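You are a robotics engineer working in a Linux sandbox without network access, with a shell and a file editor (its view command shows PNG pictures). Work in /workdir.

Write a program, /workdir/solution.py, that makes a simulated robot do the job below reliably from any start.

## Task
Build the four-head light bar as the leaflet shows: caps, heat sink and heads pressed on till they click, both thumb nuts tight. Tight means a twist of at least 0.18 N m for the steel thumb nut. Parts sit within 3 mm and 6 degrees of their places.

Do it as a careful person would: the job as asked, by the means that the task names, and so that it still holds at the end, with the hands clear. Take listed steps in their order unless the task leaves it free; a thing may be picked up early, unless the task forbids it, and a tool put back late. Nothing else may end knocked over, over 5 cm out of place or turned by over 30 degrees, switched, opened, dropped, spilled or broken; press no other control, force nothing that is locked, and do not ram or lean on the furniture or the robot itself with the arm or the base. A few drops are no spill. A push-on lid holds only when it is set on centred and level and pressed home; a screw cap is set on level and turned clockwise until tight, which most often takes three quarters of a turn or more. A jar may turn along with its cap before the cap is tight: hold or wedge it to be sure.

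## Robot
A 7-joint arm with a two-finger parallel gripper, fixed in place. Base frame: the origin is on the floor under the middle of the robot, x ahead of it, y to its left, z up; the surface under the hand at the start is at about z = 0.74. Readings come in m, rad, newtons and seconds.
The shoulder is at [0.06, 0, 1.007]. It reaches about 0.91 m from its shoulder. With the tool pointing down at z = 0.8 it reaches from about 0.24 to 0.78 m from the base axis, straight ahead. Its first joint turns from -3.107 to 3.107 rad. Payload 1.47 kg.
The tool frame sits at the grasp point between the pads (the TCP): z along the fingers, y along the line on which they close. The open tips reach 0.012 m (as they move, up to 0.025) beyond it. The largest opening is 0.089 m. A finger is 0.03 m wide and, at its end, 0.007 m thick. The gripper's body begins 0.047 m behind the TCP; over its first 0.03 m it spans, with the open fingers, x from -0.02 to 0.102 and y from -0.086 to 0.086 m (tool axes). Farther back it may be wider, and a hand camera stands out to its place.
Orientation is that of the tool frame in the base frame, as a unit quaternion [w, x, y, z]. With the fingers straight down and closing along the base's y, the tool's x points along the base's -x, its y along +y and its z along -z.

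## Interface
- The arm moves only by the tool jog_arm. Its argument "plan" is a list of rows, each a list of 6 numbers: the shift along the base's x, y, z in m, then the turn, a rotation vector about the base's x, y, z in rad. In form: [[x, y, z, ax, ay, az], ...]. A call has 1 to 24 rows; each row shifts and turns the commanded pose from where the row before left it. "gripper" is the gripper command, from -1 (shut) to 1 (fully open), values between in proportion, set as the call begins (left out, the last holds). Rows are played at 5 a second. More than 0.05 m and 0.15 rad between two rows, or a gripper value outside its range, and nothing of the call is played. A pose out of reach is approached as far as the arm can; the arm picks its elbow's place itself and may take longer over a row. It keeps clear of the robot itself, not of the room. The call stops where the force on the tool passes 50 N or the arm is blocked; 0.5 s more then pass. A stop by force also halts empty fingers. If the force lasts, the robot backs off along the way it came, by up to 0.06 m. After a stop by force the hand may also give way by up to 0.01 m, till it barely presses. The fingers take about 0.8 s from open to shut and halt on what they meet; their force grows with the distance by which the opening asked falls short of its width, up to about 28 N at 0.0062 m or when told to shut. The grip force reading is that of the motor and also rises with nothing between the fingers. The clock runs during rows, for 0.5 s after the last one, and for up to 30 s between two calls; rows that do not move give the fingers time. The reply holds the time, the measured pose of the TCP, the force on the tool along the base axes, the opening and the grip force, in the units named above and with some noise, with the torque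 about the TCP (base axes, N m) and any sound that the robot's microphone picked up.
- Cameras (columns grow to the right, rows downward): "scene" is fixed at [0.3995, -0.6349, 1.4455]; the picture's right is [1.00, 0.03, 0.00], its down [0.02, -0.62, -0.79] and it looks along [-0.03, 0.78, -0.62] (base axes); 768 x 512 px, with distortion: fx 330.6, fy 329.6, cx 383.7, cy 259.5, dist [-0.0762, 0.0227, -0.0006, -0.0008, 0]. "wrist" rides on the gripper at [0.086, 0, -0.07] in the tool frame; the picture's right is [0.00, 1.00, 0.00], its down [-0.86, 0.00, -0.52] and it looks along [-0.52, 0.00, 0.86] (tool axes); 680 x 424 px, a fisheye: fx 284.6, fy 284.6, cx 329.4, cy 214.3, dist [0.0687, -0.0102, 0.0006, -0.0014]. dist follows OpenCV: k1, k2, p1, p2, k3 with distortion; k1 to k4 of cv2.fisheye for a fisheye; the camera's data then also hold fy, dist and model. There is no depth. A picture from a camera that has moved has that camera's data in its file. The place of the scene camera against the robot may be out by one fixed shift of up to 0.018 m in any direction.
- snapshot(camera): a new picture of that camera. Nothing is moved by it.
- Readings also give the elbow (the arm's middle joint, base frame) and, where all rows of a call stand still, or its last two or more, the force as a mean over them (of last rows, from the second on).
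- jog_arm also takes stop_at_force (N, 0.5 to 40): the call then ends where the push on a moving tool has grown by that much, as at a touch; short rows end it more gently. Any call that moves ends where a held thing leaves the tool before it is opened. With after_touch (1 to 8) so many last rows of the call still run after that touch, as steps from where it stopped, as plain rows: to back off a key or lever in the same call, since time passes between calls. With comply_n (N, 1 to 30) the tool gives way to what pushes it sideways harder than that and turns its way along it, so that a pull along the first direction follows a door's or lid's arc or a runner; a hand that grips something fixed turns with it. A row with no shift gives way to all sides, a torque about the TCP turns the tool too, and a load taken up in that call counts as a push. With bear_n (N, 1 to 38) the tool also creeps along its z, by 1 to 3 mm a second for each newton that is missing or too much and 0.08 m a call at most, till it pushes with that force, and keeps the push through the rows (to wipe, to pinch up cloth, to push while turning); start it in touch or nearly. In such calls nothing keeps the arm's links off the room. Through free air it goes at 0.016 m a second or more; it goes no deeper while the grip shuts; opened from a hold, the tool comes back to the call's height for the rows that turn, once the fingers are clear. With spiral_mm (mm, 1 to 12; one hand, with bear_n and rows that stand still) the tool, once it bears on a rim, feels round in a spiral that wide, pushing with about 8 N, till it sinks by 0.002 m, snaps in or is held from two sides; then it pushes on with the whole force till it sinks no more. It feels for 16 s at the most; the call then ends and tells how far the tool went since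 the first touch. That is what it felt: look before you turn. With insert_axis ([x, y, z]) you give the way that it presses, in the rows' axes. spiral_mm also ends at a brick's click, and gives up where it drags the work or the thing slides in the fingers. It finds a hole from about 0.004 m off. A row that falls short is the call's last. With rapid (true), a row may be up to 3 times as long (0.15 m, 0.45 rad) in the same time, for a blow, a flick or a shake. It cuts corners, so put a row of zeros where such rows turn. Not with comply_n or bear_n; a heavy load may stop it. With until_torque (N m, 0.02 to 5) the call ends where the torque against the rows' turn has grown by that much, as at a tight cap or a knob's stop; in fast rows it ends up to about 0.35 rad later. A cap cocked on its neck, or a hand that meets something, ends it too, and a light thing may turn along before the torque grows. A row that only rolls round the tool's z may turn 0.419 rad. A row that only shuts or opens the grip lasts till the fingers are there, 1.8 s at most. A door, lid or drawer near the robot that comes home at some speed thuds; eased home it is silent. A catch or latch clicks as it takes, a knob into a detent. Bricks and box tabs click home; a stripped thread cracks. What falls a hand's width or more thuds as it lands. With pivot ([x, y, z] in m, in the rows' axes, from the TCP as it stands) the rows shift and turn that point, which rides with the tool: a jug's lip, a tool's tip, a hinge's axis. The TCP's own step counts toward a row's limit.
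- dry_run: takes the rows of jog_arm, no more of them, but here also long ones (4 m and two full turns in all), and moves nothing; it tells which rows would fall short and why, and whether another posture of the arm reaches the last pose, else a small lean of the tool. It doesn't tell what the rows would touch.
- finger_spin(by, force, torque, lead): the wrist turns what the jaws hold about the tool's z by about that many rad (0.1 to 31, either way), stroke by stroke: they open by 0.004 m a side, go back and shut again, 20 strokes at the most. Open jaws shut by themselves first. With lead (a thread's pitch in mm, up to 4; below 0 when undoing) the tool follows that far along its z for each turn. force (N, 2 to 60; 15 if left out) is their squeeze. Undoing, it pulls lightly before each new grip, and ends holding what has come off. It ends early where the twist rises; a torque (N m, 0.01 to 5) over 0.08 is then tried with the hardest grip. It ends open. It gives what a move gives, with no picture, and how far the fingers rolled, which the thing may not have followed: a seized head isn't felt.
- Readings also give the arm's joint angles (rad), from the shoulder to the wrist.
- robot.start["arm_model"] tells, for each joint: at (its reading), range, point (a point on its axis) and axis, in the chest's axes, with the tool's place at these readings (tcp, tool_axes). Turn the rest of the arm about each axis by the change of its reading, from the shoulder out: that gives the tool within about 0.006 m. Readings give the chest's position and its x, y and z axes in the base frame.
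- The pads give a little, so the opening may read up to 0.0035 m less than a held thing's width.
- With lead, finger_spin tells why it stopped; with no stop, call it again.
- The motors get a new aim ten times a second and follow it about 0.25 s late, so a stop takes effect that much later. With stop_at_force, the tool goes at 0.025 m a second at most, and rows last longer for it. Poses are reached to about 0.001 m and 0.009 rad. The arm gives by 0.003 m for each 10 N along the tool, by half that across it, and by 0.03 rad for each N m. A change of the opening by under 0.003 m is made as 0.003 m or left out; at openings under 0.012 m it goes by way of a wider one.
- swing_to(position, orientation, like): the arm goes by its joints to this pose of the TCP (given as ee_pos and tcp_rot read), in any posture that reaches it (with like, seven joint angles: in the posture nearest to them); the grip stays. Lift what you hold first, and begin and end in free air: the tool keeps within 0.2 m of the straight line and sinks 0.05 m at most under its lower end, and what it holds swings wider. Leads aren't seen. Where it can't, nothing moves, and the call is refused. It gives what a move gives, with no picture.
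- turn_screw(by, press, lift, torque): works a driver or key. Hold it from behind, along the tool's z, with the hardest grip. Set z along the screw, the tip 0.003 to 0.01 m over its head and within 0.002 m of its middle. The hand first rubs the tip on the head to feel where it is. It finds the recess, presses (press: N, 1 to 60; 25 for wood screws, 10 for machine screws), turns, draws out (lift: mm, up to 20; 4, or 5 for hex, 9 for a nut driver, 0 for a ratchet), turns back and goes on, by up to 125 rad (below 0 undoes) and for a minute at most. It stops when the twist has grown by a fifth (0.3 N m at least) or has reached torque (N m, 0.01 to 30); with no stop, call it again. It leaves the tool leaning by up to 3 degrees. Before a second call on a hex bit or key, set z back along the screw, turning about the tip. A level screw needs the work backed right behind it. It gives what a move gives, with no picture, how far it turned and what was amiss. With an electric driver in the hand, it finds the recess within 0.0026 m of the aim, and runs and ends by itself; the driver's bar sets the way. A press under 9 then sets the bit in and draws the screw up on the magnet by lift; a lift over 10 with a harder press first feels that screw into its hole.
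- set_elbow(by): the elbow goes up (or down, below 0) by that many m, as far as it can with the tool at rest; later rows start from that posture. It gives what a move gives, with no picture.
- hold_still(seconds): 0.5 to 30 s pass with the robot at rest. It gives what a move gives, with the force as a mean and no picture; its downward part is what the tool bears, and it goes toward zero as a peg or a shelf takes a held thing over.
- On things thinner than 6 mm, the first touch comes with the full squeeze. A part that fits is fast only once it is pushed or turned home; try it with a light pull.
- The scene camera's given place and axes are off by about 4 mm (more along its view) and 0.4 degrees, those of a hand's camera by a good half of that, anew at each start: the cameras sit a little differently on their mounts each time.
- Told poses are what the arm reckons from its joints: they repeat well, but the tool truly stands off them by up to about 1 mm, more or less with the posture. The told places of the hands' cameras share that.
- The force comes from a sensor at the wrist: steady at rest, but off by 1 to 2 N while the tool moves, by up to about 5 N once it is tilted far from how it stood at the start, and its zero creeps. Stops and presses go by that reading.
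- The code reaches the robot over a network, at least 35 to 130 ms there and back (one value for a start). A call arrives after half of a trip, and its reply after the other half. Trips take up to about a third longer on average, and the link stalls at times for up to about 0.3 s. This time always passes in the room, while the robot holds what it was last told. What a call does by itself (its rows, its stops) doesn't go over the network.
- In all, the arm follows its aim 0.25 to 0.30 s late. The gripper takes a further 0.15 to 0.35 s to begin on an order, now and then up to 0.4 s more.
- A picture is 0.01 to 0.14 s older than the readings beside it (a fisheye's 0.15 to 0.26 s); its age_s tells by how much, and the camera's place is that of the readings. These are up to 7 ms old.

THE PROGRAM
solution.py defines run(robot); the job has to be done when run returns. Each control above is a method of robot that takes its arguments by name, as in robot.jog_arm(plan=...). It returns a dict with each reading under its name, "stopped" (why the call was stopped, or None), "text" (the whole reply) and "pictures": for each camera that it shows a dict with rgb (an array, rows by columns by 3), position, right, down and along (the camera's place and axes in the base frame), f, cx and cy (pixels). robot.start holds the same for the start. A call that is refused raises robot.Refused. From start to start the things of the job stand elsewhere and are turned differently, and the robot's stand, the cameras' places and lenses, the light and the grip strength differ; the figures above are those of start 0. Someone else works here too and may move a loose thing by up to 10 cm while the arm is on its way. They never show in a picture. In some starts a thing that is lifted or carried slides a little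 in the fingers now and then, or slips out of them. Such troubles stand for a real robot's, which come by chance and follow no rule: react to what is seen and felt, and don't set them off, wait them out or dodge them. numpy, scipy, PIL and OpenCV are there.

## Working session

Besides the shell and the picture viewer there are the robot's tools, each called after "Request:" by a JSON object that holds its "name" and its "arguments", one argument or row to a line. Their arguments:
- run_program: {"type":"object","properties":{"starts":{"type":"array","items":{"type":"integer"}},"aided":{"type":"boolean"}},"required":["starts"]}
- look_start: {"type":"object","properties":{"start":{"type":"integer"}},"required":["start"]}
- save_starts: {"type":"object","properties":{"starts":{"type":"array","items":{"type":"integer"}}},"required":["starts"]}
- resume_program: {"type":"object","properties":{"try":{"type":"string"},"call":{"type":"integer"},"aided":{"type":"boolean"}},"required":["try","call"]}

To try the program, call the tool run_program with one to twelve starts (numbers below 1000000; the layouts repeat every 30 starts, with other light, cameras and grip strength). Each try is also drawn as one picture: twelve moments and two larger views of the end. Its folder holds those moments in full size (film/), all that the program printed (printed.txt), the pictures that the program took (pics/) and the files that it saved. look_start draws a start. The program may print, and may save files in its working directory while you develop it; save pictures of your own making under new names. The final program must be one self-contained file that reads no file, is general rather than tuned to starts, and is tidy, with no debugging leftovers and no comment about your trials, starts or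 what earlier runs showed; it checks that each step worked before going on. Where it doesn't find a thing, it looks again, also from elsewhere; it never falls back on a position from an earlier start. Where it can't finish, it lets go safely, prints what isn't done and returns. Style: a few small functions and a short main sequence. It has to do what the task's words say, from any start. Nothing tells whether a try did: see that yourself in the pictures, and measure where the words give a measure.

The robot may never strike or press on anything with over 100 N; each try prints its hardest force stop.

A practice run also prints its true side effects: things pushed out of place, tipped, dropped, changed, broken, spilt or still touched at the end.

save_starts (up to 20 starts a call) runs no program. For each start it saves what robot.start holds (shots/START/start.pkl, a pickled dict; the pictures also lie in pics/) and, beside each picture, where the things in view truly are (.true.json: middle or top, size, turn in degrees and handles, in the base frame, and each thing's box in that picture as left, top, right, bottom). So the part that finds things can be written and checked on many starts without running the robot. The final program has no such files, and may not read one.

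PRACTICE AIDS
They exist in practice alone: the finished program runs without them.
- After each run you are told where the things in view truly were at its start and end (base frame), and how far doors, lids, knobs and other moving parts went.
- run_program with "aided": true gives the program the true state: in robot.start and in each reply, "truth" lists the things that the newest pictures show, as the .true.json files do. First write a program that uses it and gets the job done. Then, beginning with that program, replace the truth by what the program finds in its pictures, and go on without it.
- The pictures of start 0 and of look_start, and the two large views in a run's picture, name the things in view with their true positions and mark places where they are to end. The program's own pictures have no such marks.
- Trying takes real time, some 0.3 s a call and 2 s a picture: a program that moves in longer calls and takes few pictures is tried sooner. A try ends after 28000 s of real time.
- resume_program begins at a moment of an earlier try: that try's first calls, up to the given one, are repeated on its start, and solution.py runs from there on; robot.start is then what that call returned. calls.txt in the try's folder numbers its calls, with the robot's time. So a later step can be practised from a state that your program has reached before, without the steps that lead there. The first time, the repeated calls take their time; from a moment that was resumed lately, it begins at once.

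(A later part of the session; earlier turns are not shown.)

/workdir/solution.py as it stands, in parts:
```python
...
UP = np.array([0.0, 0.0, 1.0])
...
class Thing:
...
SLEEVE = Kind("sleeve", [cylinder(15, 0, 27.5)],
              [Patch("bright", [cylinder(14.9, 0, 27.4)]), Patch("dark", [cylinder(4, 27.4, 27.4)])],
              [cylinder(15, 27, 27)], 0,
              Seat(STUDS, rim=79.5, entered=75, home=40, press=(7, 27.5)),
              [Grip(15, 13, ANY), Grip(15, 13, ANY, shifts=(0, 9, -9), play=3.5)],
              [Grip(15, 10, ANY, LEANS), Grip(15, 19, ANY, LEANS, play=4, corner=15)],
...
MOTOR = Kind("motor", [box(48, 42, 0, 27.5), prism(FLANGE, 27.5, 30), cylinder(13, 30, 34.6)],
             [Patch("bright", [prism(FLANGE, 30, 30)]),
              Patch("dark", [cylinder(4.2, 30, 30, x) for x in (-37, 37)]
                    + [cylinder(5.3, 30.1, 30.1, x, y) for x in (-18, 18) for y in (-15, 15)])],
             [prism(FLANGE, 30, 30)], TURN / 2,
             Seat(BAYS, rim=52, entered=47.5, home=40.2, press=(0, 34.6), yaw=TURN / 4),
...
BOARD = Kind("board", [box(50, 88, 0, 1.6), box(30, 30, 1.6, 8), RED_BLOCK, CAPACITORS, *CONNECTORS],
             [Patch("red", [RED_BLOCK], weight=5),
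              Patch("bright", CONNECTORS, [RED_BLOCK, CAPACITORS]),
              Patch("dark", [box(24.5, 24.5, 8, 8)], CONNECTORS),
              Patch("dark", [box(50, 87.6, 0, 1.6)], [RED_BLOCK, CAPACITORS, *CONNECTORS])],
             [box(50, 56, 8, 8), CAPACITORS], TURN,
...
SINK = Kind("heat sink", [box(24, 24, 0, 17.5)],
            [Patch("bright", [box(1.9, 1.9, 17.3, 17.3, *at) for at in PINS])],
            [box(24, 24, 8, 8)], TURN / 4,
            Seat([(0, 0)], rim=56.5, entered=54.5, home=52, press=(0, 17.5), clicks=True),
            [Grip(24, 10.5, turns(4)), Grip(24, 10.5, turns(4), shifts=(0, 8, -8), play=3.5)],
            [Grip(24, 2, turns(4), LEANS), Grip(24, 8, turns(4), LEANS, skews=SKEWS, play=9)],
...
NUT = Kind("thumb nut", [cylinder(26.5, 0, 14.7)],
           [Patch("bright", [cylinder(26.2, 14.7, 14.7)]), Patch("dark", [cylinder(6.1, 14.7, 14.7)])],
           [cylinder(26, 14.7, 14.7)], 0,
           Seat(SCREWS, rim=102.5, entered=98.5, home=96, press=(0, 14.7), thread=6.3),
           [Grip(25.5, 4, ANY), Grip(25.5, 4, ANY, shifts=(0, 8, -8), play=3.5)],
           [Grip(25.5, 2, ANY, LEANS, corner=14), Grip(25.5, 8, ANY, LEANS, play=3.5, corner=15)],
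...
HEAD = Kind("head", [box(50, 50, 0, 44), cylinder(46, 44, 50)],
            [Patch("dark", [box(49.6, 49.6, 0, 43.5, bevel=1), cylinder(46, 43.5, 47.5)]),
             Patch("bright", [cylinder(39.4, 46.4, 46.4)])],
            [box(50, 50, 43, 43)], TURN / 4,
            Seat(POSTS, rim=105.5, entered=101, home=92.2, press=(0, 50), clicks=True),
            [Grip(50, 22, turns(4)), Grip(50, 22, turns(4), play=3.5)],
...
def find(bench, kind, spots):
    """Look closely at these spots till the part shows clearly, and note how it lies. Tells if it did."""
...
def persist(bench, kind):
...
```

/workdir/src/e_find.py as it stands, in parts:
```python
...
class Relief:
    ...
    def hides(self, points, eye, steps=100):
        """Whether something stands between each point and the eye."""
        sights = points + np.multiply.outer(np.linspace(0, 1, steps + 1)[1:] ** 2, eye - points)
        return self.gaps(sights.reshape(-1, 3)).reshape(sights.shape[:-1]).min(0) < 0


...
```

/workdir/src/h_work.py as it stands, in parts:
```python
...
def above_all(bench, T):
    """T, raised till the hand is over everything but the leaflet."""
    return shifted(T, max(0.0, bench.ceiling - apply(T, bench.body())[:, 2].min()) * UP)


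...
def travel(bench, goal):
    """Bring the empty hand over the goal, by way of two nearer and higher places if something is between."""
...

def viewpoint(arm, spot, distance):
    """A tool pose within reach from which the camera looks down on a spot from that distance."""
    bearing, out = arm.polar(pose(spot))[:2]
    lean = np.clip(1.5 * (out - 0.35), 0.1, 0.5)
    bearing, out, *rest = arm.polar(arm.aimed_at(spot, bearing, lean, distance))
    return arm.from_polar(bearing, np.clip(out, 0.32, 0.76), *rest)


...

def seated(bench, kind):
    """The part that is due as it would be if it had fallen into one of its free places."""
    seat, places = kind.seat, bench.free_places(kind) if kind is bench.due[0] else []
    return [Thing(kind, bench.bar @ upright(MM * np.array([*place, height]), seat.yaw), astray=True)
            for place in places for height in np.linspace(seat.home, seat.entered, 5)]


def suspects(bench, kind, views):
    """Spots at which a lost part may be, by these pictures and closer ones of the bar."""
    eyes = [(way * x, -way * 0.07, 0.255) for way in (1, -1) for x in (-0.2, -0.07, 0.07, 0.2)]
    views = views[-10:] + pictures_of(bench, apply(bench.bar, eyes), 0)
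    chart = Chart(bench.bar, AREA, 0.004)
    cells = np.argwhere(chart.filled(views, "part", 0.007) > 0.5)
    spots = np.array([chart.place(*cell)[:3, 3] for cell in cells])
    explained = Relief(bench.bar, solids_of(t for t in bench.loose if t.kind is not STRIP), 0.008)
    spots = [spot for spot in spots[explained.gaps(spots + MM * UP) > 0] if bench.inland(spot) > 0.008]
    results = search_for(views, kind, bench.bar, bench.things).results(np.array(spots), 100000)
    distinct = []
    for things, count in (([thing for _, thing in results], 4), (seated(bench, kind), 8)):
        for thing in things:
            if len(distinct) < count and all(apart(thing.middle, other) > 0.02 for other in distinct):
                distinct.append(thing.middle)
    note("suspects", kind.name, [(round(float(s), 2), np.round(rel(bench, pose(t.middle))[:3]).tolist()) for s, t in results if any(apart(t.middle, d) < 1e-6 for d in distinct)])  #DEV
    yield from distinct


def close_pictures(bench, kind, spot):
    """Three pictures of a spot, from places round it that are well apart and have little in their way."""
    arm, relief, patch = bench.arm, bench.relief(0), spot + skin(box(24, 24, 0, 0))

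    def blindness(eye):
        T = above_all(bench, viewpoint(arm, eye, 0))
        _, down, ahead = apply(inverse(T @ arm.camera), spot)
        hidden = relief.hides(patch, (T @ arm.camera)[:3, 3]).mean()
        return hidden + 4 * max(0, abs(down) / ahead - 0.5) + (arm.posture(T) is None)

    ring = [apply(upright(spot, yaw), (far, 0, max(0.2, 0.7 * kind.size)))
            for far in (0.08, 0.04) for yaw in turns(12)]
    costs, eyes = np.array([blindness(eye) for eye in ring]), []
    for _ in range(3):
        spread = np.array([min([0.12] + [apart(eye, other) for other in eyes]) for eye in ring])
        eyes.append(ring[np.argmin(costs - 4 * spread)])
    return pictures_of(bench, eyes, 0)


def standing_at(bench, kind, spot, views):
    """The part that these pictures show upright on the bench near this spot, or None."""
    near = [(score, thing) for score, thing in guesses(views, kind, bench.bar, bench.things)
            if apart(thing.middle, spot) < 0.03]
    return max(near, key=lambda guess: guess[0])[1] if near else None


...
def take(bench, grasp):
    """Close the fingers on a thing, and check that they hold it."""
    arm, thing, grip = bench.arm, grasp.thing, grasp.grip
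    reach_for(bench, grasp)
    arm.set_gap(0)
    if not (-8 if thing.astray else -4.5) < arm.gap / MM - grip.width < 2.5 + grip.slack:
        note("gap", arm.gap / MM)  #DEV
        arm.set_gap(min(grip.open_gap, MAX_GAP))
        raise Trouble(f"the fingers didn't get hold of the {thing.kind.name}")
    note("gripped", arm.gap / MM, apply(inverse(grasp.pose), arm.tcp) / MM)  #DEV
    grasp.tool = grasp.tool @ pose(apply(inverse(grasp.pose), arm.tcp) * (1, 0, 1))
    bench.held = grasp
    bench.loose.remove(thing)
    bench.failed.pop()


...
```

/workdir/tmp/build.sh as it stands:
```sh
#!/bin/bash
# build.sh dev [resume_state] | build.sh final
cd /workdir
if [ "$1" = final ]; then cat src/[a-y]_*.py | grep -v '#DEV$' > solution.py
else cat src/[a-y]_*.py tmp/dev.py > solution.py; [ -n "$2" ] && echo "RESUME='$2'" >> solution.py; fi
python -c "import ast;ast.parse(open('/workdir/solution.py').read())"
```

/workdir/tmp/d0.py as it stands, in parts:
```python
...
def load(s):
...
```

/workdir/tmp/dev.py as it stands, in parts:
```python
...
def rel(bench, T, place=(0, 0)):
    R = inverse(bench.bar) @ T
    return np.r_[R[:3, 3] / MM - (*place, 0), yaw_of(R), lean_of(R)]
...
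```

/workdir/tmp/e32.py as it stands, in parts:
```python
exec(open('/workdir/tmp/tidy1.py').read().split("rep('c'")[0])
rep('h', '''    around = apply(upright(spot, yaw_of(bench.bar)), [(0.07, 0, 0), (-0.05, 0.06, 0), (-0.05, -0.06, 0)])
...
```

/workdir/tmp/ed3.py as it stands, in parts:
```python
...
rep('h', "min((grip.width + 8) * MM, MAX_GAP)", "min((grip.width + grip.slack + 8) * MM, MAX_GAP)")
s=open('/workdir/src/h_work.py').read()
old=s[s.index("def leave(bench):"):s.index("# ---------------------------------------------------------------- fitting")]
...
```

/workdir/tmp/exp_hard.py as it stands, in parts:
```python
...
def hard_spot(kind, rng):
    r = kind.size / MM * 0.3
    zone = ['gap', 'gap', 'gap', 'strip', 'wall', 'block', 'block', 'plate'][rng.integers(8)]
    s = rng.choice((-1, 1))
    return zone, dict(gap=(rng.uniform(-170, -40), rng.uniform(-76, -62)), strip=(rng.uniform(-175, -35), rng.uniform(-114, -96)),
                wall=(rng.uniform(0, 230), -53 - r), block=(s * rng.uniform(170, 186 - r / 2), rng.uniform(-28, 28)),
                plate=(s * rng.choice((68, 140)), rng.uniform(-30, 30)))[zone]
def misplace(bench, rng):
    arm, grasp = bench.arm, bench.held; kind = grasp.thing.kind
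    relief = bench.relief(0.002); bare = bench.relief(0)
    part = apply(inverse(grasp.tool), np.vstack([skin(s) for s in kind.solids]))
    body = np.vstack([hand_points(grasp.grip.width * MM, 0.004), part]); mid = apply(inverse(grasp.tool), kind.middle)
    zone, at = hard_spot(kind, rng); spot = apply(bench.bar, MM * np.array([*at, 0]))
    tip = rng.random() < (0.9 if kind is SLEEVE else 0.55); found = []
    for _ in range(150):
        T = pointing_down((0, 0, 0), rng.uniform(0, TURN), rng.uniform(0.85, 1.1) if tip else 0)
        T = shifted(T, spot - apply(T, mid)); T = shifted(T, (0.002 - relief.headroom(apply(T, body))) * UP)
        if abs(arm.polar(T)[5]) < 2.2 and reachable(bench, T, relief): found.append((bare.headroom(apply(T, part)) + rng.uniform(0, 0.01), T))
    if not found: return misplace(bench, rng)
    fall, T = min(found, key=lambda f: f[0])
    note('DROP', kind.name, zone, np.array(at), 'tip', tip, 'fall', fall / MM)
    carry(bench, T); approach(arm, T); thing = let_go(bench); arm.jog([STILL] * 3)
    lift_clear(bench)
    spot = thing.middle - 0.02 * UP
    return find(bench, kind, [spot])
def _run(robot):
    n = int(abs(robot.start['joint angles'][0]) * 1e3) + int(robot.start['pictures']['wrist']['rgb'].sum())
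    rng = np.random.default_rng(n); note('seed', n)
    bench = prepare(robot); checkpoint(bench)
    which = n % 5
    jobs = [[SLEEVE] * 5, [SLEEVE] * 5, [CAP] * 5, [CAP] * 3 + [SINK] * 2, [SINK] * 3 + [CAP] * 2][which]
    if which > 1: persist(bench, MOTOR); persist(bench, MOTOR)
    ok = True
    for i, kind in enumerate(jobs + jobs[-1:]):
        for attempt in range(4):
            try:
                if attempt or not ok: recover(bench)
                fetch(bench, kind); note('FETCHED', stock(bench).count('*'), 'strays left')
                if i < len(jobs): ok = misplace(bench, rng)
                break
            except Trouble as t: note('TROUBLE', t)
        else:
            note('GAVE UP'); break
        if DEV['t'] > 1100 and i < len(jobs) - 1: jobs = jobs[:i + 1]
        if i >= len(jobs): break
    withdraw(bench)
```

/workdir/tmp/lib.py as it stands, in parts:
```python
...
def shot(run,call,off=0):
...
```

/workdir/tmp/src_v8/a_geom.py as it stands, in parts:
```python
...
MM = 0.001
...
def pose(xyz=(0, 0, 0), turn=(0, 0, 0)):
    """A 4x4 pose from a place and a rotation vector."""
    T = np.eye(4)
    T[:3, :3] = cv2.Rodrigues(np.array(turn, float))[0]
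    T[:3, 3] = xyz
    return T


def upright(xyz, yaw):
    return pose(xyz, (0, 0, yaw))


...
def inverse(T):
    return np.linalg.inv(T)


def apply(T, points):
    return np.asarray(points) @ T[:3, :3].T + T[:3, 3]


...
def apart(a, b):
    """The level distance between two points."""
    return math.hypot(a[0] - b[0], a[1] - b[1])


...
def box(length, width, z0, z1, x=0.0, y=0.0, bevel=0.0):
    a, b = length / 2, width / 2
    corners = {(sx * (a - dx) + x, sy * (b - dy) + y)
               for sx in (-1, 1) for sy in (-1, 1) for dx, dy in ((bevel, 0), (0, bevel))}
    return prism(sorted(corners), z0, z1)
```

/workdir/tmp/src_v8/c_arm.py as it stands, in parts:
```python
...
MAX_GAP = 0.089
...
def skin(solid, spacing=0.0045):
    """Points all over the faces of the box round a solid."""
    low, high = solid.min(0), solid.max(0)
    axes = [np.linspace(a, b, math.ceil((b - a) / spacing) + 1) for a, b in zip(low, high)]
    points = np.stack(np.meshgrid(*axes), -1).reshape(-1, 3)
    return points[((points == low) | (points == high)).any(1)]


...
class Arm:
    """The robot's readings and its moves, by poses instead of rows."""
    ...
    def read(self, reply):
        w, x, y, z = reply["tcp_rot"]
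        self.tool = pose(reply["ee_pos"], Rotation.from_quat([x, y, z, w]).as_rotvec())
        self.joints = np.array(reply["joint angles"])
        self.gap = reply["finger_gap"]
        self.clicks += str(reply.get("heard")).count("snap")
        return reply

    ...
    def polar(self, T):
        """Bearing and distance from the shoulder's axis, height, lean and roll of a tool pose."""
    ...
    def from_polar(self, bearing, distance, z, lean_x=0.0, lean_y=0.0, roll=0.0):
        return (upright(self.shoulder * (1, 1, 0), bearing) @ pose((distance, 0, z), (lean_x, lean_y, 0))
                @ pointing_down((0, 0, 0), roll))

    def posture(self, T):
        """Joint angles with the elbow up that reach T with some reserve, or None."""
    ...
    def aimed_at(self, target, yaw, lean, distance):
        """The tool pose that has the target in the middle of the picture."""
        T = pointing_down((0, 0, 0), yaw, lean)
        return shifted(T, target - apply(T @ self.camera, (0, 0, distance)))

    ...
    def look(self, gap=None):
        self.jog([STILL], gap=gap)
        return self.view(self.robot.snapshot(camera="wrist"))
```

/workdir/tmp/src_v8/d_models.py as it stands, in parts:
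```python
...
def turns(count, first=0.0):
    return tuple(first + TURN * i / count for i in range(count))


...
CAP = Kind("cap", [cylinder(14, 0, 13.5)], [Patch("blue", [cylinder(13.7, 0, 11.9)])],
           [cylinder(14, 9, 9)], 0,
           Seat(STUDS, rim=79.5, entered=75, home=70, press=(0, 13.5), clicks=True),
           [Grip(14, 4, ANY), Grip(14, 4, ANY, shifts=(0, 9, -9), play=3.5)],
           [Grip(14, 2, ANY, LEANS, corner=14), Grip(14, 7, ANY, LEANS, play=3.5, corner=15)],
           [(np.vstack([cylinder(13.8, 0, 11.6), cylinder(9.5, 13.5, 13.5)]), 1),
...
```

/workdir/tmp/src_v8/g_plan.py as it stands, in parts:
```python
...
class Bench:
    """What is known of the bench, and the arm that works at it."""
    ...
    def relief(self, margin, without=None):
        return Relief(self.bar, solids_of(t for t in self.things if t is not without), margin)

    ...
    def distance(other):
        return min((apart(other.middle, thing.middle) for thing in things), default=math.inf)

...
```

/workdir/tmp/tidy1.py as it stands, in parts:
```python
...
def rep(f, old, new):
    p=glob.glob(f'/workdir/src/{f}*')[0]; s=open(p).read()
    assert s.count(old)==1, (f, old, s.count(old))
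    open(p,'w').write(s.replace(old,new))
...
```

View /workdir/tmp/v2.png

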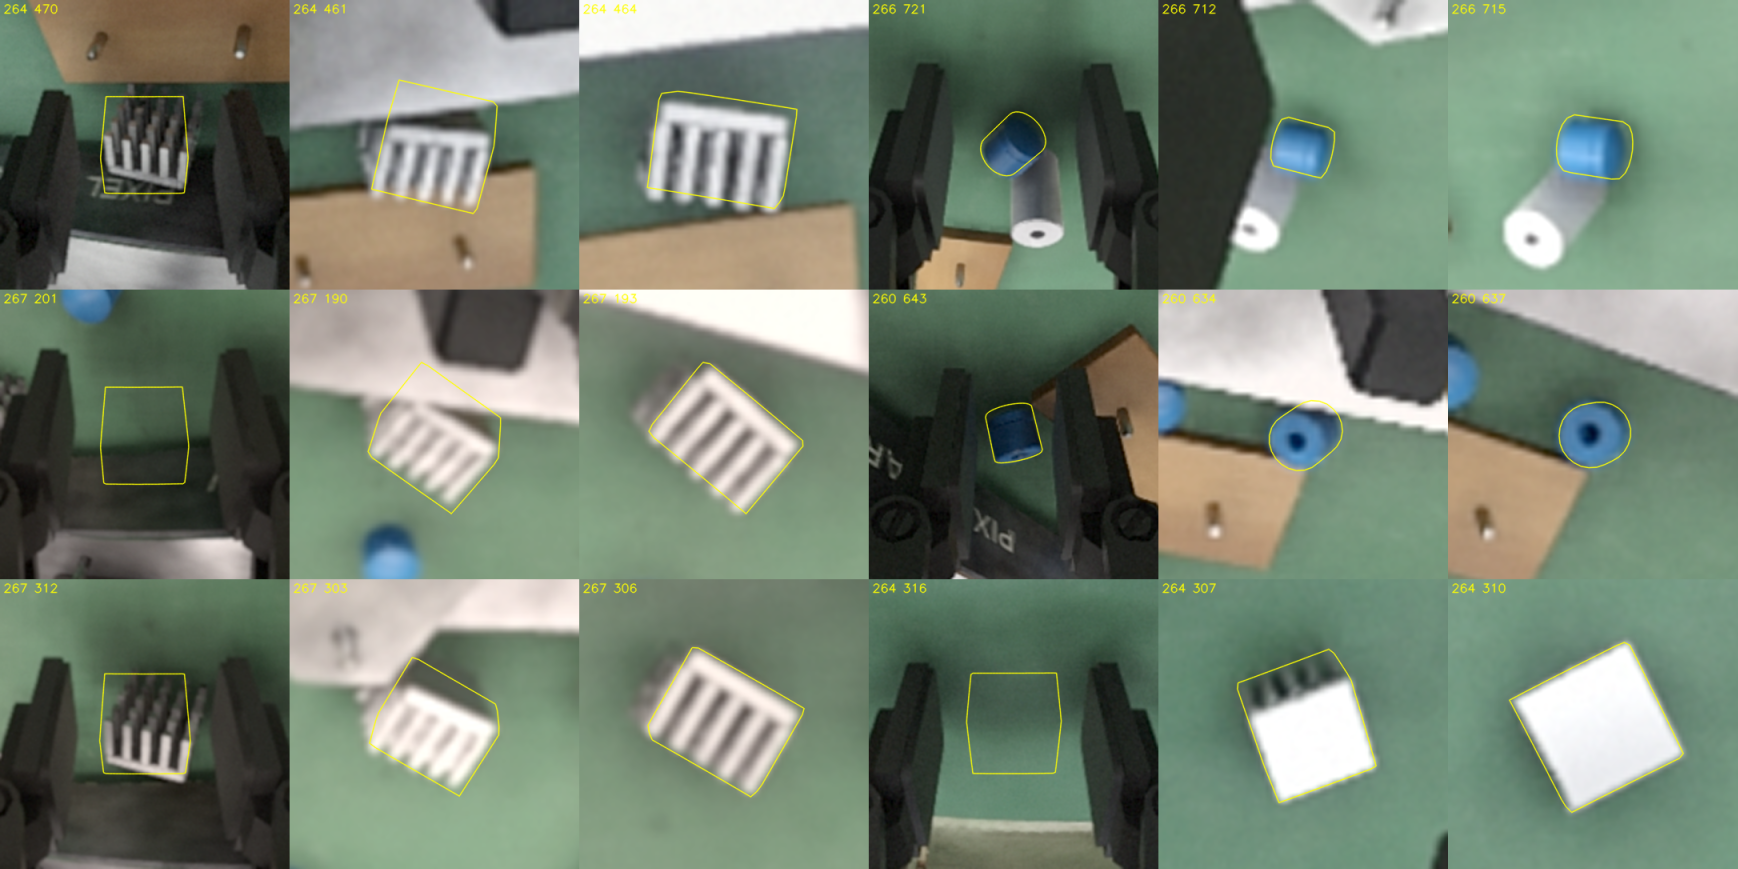

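```bash
cd /workdir; export OMP_NUM_THREADS=1 OPENBLAS_NUM_THREADS=1; cat > tmp/e33.py <<'E'
exec(open('/workdir/tmp/tidy1.py').read().split("rep('c'")[0])
rep('h', '''    if not (-8 if thing.astray else -4.5) < arm.gap / MM - grip.width < 2.5 + grip.slack:''',
'''    if abs(arm.gap / MM - grip.width - grip.slack / 2 + 1) > (6.5 if thing.astray else 3.5) + grip.slack / 2:''')
E
python tmp/e33.py
cat > tmp/t9.py <<'E'
exec(open('/workdir/tmp/lib.py').read())
import types,time
def pictures_of(bench,eyes,d):
    out=[]
    for e in eyes:
        T=above_all(bench,viewpoint(bench.arm,e,d)); out.append((T@bench.arm.camera,bench.arm.posture(T) is not None))
    return out
for run,call in (('025_start260',219),('025_start267',1055),('025_start265',933)):
    v=shot(run,call); arm=Arm(types.SimpleNamespace(start=pickle.load(open(f"/workdir/runs/{run}/start.pkl",'rb'))))
    b=Bench(arm,v.fitted,v.loose,outline=v.s['state']['outline'])
    print(run,'shoulder',np.round(apply(inverse(b.bar),arm.shoulder)/MM))
    for P in ((181,-5,50),(225,-61,10),(101,-61,10),(-60,-70,10),(0,62,10),(-68,-5,50),(0,-200,10),(-450,250,10),(500,-100,10)):
        spot=apply(b.bar,np.array(P)*MM); t=time.time(); r=close_pictures(b,CAP,spot); rel=b.relief(0)
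        print(P,[(np.round((apply(inverse(b.bar),C[:3,3]))/MM-P).astype(int).tolist(),ok,int(rel.hides(spot,C[:3,3])),round(float(apply(inverse(C),spot)[1]/apply(inverse(C),spot)[2]),2)) for C,ok in r],round(time.time()-t,2))
    eyes = [(way * x, -way * 0.07, 0.255) for way in (1, -1) for x in (-0.2, -0.07, 0.07, 0.2)]
    print([(np.round(apply(inverse(b.bar),C[:3,3])/MM).astype(int).tolist(),ok) for C,ok in pictures_of(b,apply(b.bar,eyes),0)])
E
python tmp/t9.py
```

```text
025_start260 shoulder [  -1. -375.  266.]
(181, -5, 50) [([0, 80, 200], True, 0, 0.02), ([-35, 20, 200], True, 0, -0.44), ([0, 40, 200], True, 0, -0.22)] 0.4
(225, -61, 10) [([15, 3, 225], True, 0, -0.41), ([80, 0, 227], True, 0, -0.17), ([67, -44, 225], True, 0, -0.37)] 0.4
(101, -61, 10) [([98, 30, 225], True, 0, -0.12), ([71, 44, 225], True, 0, -0.14), ([-74, 83, 225], True, 1, -0.11)] 0.39
(-60, -70, 10) [([-114, 53, 225], True, 0, -0.03), ([-1, 88, 225], True, 0, -0.07), ([74, 93, 225], True, 0, -0.04)] 0.38
(0, 62, 10) [([0, 80, 237], True, 0, 0.03), ([-80, 0, 228], True, 0, -0.35), ([80, 0, 228], True, 0, -0.35)] 0.38
(-68, -5, 50) [([-23, 18, 200], True, 0, -0.34), ([-20, 35, 200], True, 0, -0.26), ([-12, 20, 200], True, 0, -0.35)] 0.37
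(0, -200, 10) [([1, 223, 225], True, 0, 0.35), ([-180, 180, 225], True, 0, 0.4), ([183, 178, 225], True, 0, 0.4)] 0.38
(-450, 250, 10) [([19, 51, 252], True, 0, 0.09), ([-69, -40, 252], True, 0, 0.02), ([69, -40, 252], True, 0, -0.33)] 0.29
(500, -100, 10) [([0, 80, 246], True, 0, 0.04), ([0, -80, 239], True, 0, -0.4), ([80, 0, 249], True, 0, 0.18)] 0.34
[([-218, -42, 255], True), ([-89, 13, 255], True), ([89, 13, 255], True), ([218, -42, 255], True), ([200, 70, 255], True), ([70, 70, 255], True), ([-70, 70, 255], True), ([-200, 70, 255], True)]
025_start267 shoulder [  99. -475.  266.]
(181, -5, 50) [([0, 80, 201], True, 0, 0.14), ([-35, 20, 200], True, 0, -0.25), ([0, 40, 200], True, 0, -0.1)] 0.37
(225, -61, 10) [([69, -40, 225], True, 0, -0.49), ([-40, 0, 225], True, 0, -0.51), ([40, 0, 228], True, 0, -0.35)] 0.39
(101, -61, 10) [([-80, 0, 225], True, 0, -0.39), ([80, 0, 225], True, 0, -0.39), ([0, 40, 229], True, 0, -0.22)] 0.39
(-60, -70, 10) [([-69, 40, 235], True, 0, -0.04), ([69, 40, 229], True, 0, -0.29), ([-69, -40, 226], True, 0, -0.43)] 0.38
(0, 62, 10) [([0, 80, 247], True, 0, 0.18), ([-80, 0, 242], True, 0, -0.11), ([80, 0, 239], True, 0, -0.28)] 0.36
(-68, -5, 50) [([-20, 35, 200], True, 0, -0.07), ([-20, -35, 200], True, 0, -0.52), ([0, 80, 203], True, 0, 0.16)] 0.37
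(0, -200, 10) [([-8, 108, 224], True, 0, -0.0), ([-132, 48, 224], True, 0, 0.03), ([49, 120, 224], True, 0, 0.02)] 0.39
(-450, 250, 10) [([98, -63, 251], True, 0, -0.48), ([12, -131, 251], True, 0, -0.47), ([90, -69, 251], True, 0, -0.48)] 0.3
(500, -100, 10) [([0, 80, 246], True, 0, 0.08), ([40, -69, 239], True, 0, -0.3), ([-40, 0, 237], True, 0, -0.43)] 0.35
[([-200, -70, 255], True), ([-70, -70, 255], True), ([70, -70, 255], True), ([200, -70, 255], True), ([200, 70, 255], True), ([70, 70, 255], True), ([-70, 70, 255], True), ([-200, 70, 257], True)]
025_start265 shoulder [ 100. -525.  267.]
(181, -5, 50) [([0, 80, 205], True, 0, 0.21), ([-35, -20, 200], True, 0, -0.46), ([-20, 35, 201], True, 0, -0.07)] 0.37
(225, -61, 10) [([69, -40, 231], True, 0, -0.43), ([-80, 0, 231], True, 0, -0.43), ([40, 0, 234], True, 0, -0.28)] 0.4
(101, -61, 10) [([-80, 0, 231], True, 0, -0.31), ([80, 0, 231], True, 0, -0.31), ([0, 40, 235], True, 0, -0.15)] 0.43
(-60, -70, 10) [([-69, 40, 240], True, 0, 0.02), ([80, 0, 230], True, 0, -0.47), ([-69, -40, 232], True, 0, -0.38)] 0.41
(0, 62, 10) [([0, 80, 251], True, 0, 0.25), ([-80, 0, 246], True, 0, -0.05), ([80, 0, 244], True, 0, -0.2)] 0.29
(-68, -5, 50) [([-20, -35, 200], True, 0, -0.44), ([0, 80, 207], True, 0, 0.23), ([-20, 35, 204], True, 0, 0.0)] 0.31
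(0, -200, 10) [([0, 80, 224], True, 0, -0.11), ([-103, 18, 224], True, 0, -0.15), ([57, 71, 224], True, 0, -0.16)] 0.31
(-450, 250, 10) [([143, -85, 251], True, 0, -0.64), ([33, -162, 251], True, 0, -0.64), ([80, -125, 251], True, 0, -0.65)] 0.25
(500, -100, 10) [([0, 80, 249], True, 0, 0.15), ([40, -69, 242], True, 0, -0.28), ([-80, 0, 238], True, 0, -0.51)] 0.22
[([-200, -70, 255], True), ([-70, -70, 255], True), ([70, -70, 255], True), ([200, -70, 255], True), ([200, 70, 255], True), ([70, 70, 255], True), ([-70, 70, 257], True), ([-200, 70, 260], True)]
```

```bash
cd /workdir; export OMP_NUM_THREADS=1 OPENBLAS_NUM_THREADS=1; cat > tmp/e34.py <<'E'
exec(open('/workdir/tmp/tidy1.py').read().split("rep('c'")[0])
import re
s=open('/workdir/src/h_work.py').read()
a=s.index('def viewpoint('); b=s.index('def seated(')
s=s[:a]+'''def viewpoint(arm, spot, distance, roll=0.0):
    """A tool pose within reach from which the camera looks down on a spot from that distance."""
    bearing, out = arm.polar(pose(spot))[:2]
    lean = 0 if roll else np.clip(1.5 * (out - 0.35), 0.1, 0.5)
    bearing, out, *rest = arm.polar(arm.aimed_at(spot, bearing + roll, lean, distance))
    return arm.from_polar(bearing, np.clip(out, 0.32, 0.76), *rest)


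def pictures_from(bench, goals):
    views = []
    for goal in goals:
        if bench.arm.posture(above_all(bench, goal)) is not None:
            travel(bench, goal)
        views.append(bench.arm.look(MAX_GAP))
    return views


def tour(bench):
    """Pictures of the whole bench, each time from slightly different places."""
    offset = (0, 0.05, -0.05)[bench.surveys % 3]
    bench.surveys += 1
    row = np.linspace(-0.46, 0.46, 5) + offset
    spots = [(x, -0.13, 0) for x in row] + [(-x, 0.17, 0) for x in row]
    return pictures_from(bench, [viewpoint(bench.arm, spot, 0.33) for spot in apply(bench.bar, spots)])


def bar_pictures(bench):
    """Close pictures along the bar, from before it and from behind it."""
    rows = ((1, -0.05, 1.8), (-1, 0.02, 0))
    return pictures_from(bench, [viewpoint(bench.arm, apply(bench.bar, (way * x, y, 0.05)), 0.22, roll)
                                 for way, y, roll in rows for x in (-0.2, -0.07, 0.07, 0.2)])


def close_pictures(bench, kind, spot):
    """Three pictures of a spot, from places round it that are well apart and have little in their way."""
    arm, relief, patch = bench.arm, bench.relief(0), spot + skin(box(24, 24, 0, 0))
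    options, chosen = [], []
    for far, yaw, roll in itertools.product((0.08, 0.04), turns(12), (0, 1.8, -1.8)):
        eye = apply(upright(spot, yaw), (far, 0, max(0.2, 0.7 * kind.size)))
        goal = above_all(bench, viewpoint(arm, eye, 0, roll))
        eye = (goal @ arm.camera)[:3, 3]
        _, down, ahead = apply(inverse(goal @ arm.camera), spot)
        aside = 4 * max(0, abs(down / ahead + 0.2) - 0.3) + (arm.posture(goal) is None)
        options.append((relief.hides(patch, eye).mean() + aside + 0.03 * abs(roll), eye, goal))

    def cost(option):
        return option[0] - 4 * min([0.12] + [apart(option[1], eye) for _, eye, _ in chosen])

    for _ in range(3):
        chosen.append(min(options, key=cost))
    return pictures_from(bench, sorted((goal for *_, goal in chosen), key=lambda goal: arm.polar(goal)[5]))


'''+s[b:]
a=s.index('def close_pictures(',s.index('def suspects(')); b=s.index('def standing_at(')
s=s[:a]+s[b:]
open('/workdir/src/h_work.py','w').write(s)
rep('h','''    eyes = [(way * x, -way * 0.07, 0.255) for way in (1, -1) for x in (-0.2, -0.07, 0.07, 0.2)]
    views = views[-10:] + pictures_of(bench, apply(bench.bar, eyes), 0)
''','''    views = views[-10:] + bar_pictures(bench)
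''')
E
python tmp/e34.py; grep -n pictures_of src/*
python - <<'E'
s=open('/workdir/tmp/t9.py').read()
s=s.replace('def pictures_of(bench,eyes,d)','def pictures_from(bench,eyes)').replace('viewpoint(bench.arm,e,d)','e').replace('pictures_of(b,apply(b.bar,eyes),0)','bar_pictures(b)').replace('out.append((T@bench.arm.camera,bench.arm.posture(T) is not None))','out.append((T@bench.arm.camera,bench.arm.posture(T) is not None and round(float(bench.arm.polar(T)[5]),1)))')
open('/workdir/tmp/t9.py','w').write(s)
E
python tmp/t9.py
```

```text
025_start260 shoulder [  -1. -375.  266.]
(181, -5, 50) [([0, 80, 200], 0.0, 0, 0.02), ([-35, 20, 200], 0.0, 0, -0.44), ([-40, -69, 200], 2.0, 0, -0.45)] 0.64
(225, -61, 10) [([0, -80, 215], -2.0, 0, -0.25), ([15, 3, 225], 0.0, 0, -0.41), ([-80, 0, 215], 2.0, 0, -0.2)] 0.64
(101, -61, 10) [([42, -63, 215], -2.1, 0, -0.22), ([109, 24, 225], 0.0, 0, -0.11), ([-80, 0, 215], 2.0, 0, -0.19)] 0.77
(-60, -70, 10) [([20, -22, 215], -2.1, 0, -0.47), ([-114, 53, 225], 0.0, 0, -0.03), ([-69, -40, 215], 2.1, 0, -0.19)] 0.69
(0, 62, 10) [([0, 80, 237], 0.0, 0, 0.03), ([80, 0, 228], 0.0, 0, -0.35), ([-80, 0, 228], 0.0, 0, -0.35)] 0.73
(-68, -5, 50) [([0, 80, 200], 0.0, 0, -0.01), ([-23, 18, 200], 0.0, 0, -0.34), ([0, -80, 200], 2.1, 0, -0.39)] 0.73
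(0, -200, 10) [([85, 92, 215], -2.2, 0, -0.54), ([-85, 92, 215], 2.2, 0, -0.54), ([-85, 92, 215], 2.2, 0, -0.54)] 0.66
(-450, 250, 10) [([19, 51, 252], 0.0, 0, 0.09), ([-69, -40, 252], 0.0, 0, 0.02), ([40, -69, 252], 0.0, 0, -0.36)] 1.44
(500, -100, 10) [([0, 80, 246], 0.0, 0, 0.04), ([0, -80, 239], 0.0, 0, -0.4), ([-80, 0, 215], 2.0, 0, -0.29)] 0.79
[([-281, -130, 238], 1.7), ([-173, -98, 238], 1.7), ([-44, -52, 238], 1.7), ([92, -14, 238], 1.7), ([239, 97, 252], 0.0), ([87, 113, 249], 0.0), ([-86, 113, 249], 0.0), ([-239, 97, 252], 0.0)]
025_start267 shoulder [  99. -475.  266.]
(181, -5, 50) [([0, -80, 200], -2.0, 0, -0.4), ([0, 40, 200], 0.0, 0, -0.1), ([-35, -20, 200], 2.0, 0, -0.38)] 0.8
(225, -61, 10) [([0, -80, 215], -2.0, 0, -0.36), ([-40, 0, 225], 0.0, 0, -0.51), ([69, -40, 225], 0.0, 0, -0.49)] 0.78
(101, -61, 10) [([80, 0, 225], 0.0, 0, -0.39), ([-80, 0, 225], 0.0, 0, -0.39), ([0, -80, 215], 2.0, 0, -0.5)] 0.81
(-60, -70, 10) [([-69, 40, 235], 0.0, 0, -0.04), ([69, 40, 229], 0.0, 0, -0.29), ([0, -80, 215], 2.0, 0, -0.32)] 0.82
(0, 62, 10) [([40, 69, 246], 0.0, 0, 0.1), ([-69, 40, 245], 0.0, 0, 0.07), ([80, 0, 239], 0.0, 0, -0.28)] 0.62
(-68, -5, 50) [([-20, 35, 200], 0.0, 0, -0.07), ([-20, -35, 200], 2.0, 0, -0.38), ([0, -80, 200], 2.0, 0, -0.32)] 0.71
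(0, -200, 10) [([75, 13, 215], -2.1, 0, -0.22), ([-8, 108, 224], 0.0, 0, -0.0), ([-118, 58, 224], 0.0, 0, 0.02)] 0.93
(-450, 250, 10) [([98, -63, 251], 0.0, 0, -0.48), ([55, -95, 251], 0.0, 0, -0.49), ([12, -131, 251], 0.0, 0, -0.47)] 1.65
(500, -100, 10) [([0, 80, 246], 0.0, 0, 0.08), ([40, -69, 239], 0.0, 0, -0.3), ([-80, 0, 215], 2.0, 0, -0.23)] 0.69
[([-276, -135, 238], 1.7), ([-163, -115, 238], 1.7), ([-39, -84, 238], 1.7), ([86, -50, 238], 1.7), ([213, 86, 259], 0.0), ([66, 90, 259], 0.0), ([-90, 78, 261], 0.0), ([-223, 58, 266], 0.0)]
025_start265 shoulder [ 100. -525.  267.]
(181, -5, 50) [([0, -80, 200], -2.0, 0, -0.41), ([0, 40, 202], 0.0, 0, -0.03), ([-35, -20, 200], 0.0, 0, -0.46)] 0.73
(225, -61, 10) [([-80, 0, 231], 0.0, 0, -0.43), ([69, -40, 231], 0.0, 0, -0.43), ([-40, -69, 215], 2.0, 0, -0.37)] 0.73
(101, -61, 10) [([-80, 0, 231], 0.0, 0, -0.31), ([80, 0, 231], 0.0, 0, -0.31), ([0, -80, 215], 2.0, 0, -0.49)] 0.81
(-60, -70, 10) [([-69, 40, 240], 0.0, 0, 0.02), ([80, 0, 230], 0.0, 0, -0.47), ([0, -80, 215], 2.0, 0, -0.34)] 0.82
(0, 62, 10) [([0, 40, 248], 0.0, 0, 0.04), ([-80, 0, 246], 0.0, 0, -0.05), ([80, 0, 244], 0.0, 0, -0.2)] 0.7
(-68, -5, 50) [([-20, 35, 204], 0.0, 0, 0.0), ([-20, -35, 200], 0.0, 0, -0.44), ([0, -80, 200], 2.0, 0, -0.33)] 0.56
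(0, -200, 10) [([0, 80, 224], 0.0, 0, -0.11), ([-103, 18, 224], 0.0, 0, -0.15), ([-3, -57, 215], 2.1, 0, -0.4)] 0.67
(-450, 250, 10) [([89, -120, 251], 0.0, 0, -0.65), ([33, -162, 251], 0.0, 0, -0.64), ([143, -85, 251], 0.0, 0, -0.64)] 1.52
(500, -100, 10) [([-40, 69, 246], 0.0, 0, -0.02), ([40, -69, 242], 0.0, 0, -0.28), ([-69, -40, 215], 2.0, 0, -0.36)] 0.48
[([-280, -131, 238], 1.8), ([-165, -112, 238], 1.7), ([-39, -83, 238], 1.7), ([86, -53, 238], 1.7), ([209, 71, 264], 0.0), ([67, 74, 263], 0.0), ([-84, 64, 265], 0.0), ([-215, 46, 268], 0.0)]
```

```bash
cd /workdir; export OMP_NUM_THREADS=1 OPENBLAS_NUM_THREADS=1; cat > tmp/e35.py <<'E'
exec(open('/workdir/tmp/tidy1.py').read().split("rep('c'")[0])
rep('h','''    rows = ((1, -0.05, 1.8), (-1, 0.02, 0))
    return pictures_from(bench, [viewpoint(bench.arm, apply(bench.bar, (way * x, y, 0.05)), 0.22, roll)
                                 for way, y, roll in rows for x in (-0.2, -0.07, 0.07, 0.2)])
''','''    row = (-0.18, -0.05, 0.05, 0.18)
    aims = [(x, -0.05, -1.8 * np.sign(x)) for x in row] + [(-x, 0.02, 0) for x in row]
    return pictures_from(bench, [viewpoint(bench.arm, apply(bench.bar, (x, y, 0.05)), 0.22, roll)
                                 for x, y, roll in aims])
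''')
E
python tmp/e35.py
python - <<'E'
s=open('/workdir/tmp/exp_hard.py').read()
s=s.replace('''    spot = thing.middle - 0.02 * UP
    return find(bench, kind, [spot])
''','''    bench.loose.append(Thing(kind, bench.bar @ upright(MM * np.array([*kind.seat.places[0], 110]), 0), astray=True))
    return False
''')
s=s.replace("zone = ['gap', 'gap', 'gap', 'strip', 'wall', 'block', 'block', 'plate'][rng.integers(8)]","zone = ['gap', 'gap', 'gap', 'strip', 'strip', 'wall', 'block', 'plate'][rng.integers(8)]")
s=s.replace('''    which = n % 5
    jobs = [[SLEEVE] * 5, [SLEEVE] * 5, [CAP] * 5, [CAP] * 3 + [SINK] * 2, [SINK] * 3 + [CAP] * 2][which]
    if which > 1: persist(bench, MOTOR); persist(bench, MOTOR)
''','''    which = n % 6
    jobs = [[SLEEVE] * 5, [SLEEVE] * 5, [SLEEVE, CAP] * 2 + [CAP], [CAP] * 5, [SINK] * 2 + [CAP] * 3, [MOTOR, HEAD, BOARD, NUT, SLEEVE]][which]
    if which in (3, 4): persist(bench, MOTOR); persist(bench, MOTOR)
''')
s=s.replace("> 1100","> 1000")
open('/workdir/tmp/exp_hard.py','w').write(s)
E
bash tmp/build.sh dev; cat tmp/exp_hard.py >> solution.py; python -c "import solution"; python tmp/t9.py | grep -v '^('
```

```text
025_start260 shoulder [  -1. -375.  266.]
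[([-265, -126, 238], 1.7), ([-156, -92, 238], 1.7), ([155, -93, 238], -1.7), ([264, -126, 238], -1.7), ([217, 101, 251], 0.0), ([62, 114, 249], 0.0), ([-62, 114, 249], 0.0), ([-217, 101, 251], 0.0)]
025_start267 shoulder [  99. -475.  266.]
[([-258, -133, 238], 1.7), ([-146, -111, 238], 1.7), ([163, -63, 238], -1.7), ([284, -96, 238], -1.7), ([191, 88, 259], 0.0), ([43, 89, 259], 0.0), ([-68, 81, 261], 0.0), ([-203, 61, 265], 0.0)]
025_start265 shoulder [ 100. -525.  267.]
[([-262, -129, 238], 1.7), ([-148, -108, 238], 1.7), ([163, -64, 238], -1.7), ([285, -94, 238], -1.7), ([187, 72, 264], 0.0), ([45, 74, 263], 0.0), ([-63, 66, 265], 0.0), ([-195, 49, 268], 0.0)]
```

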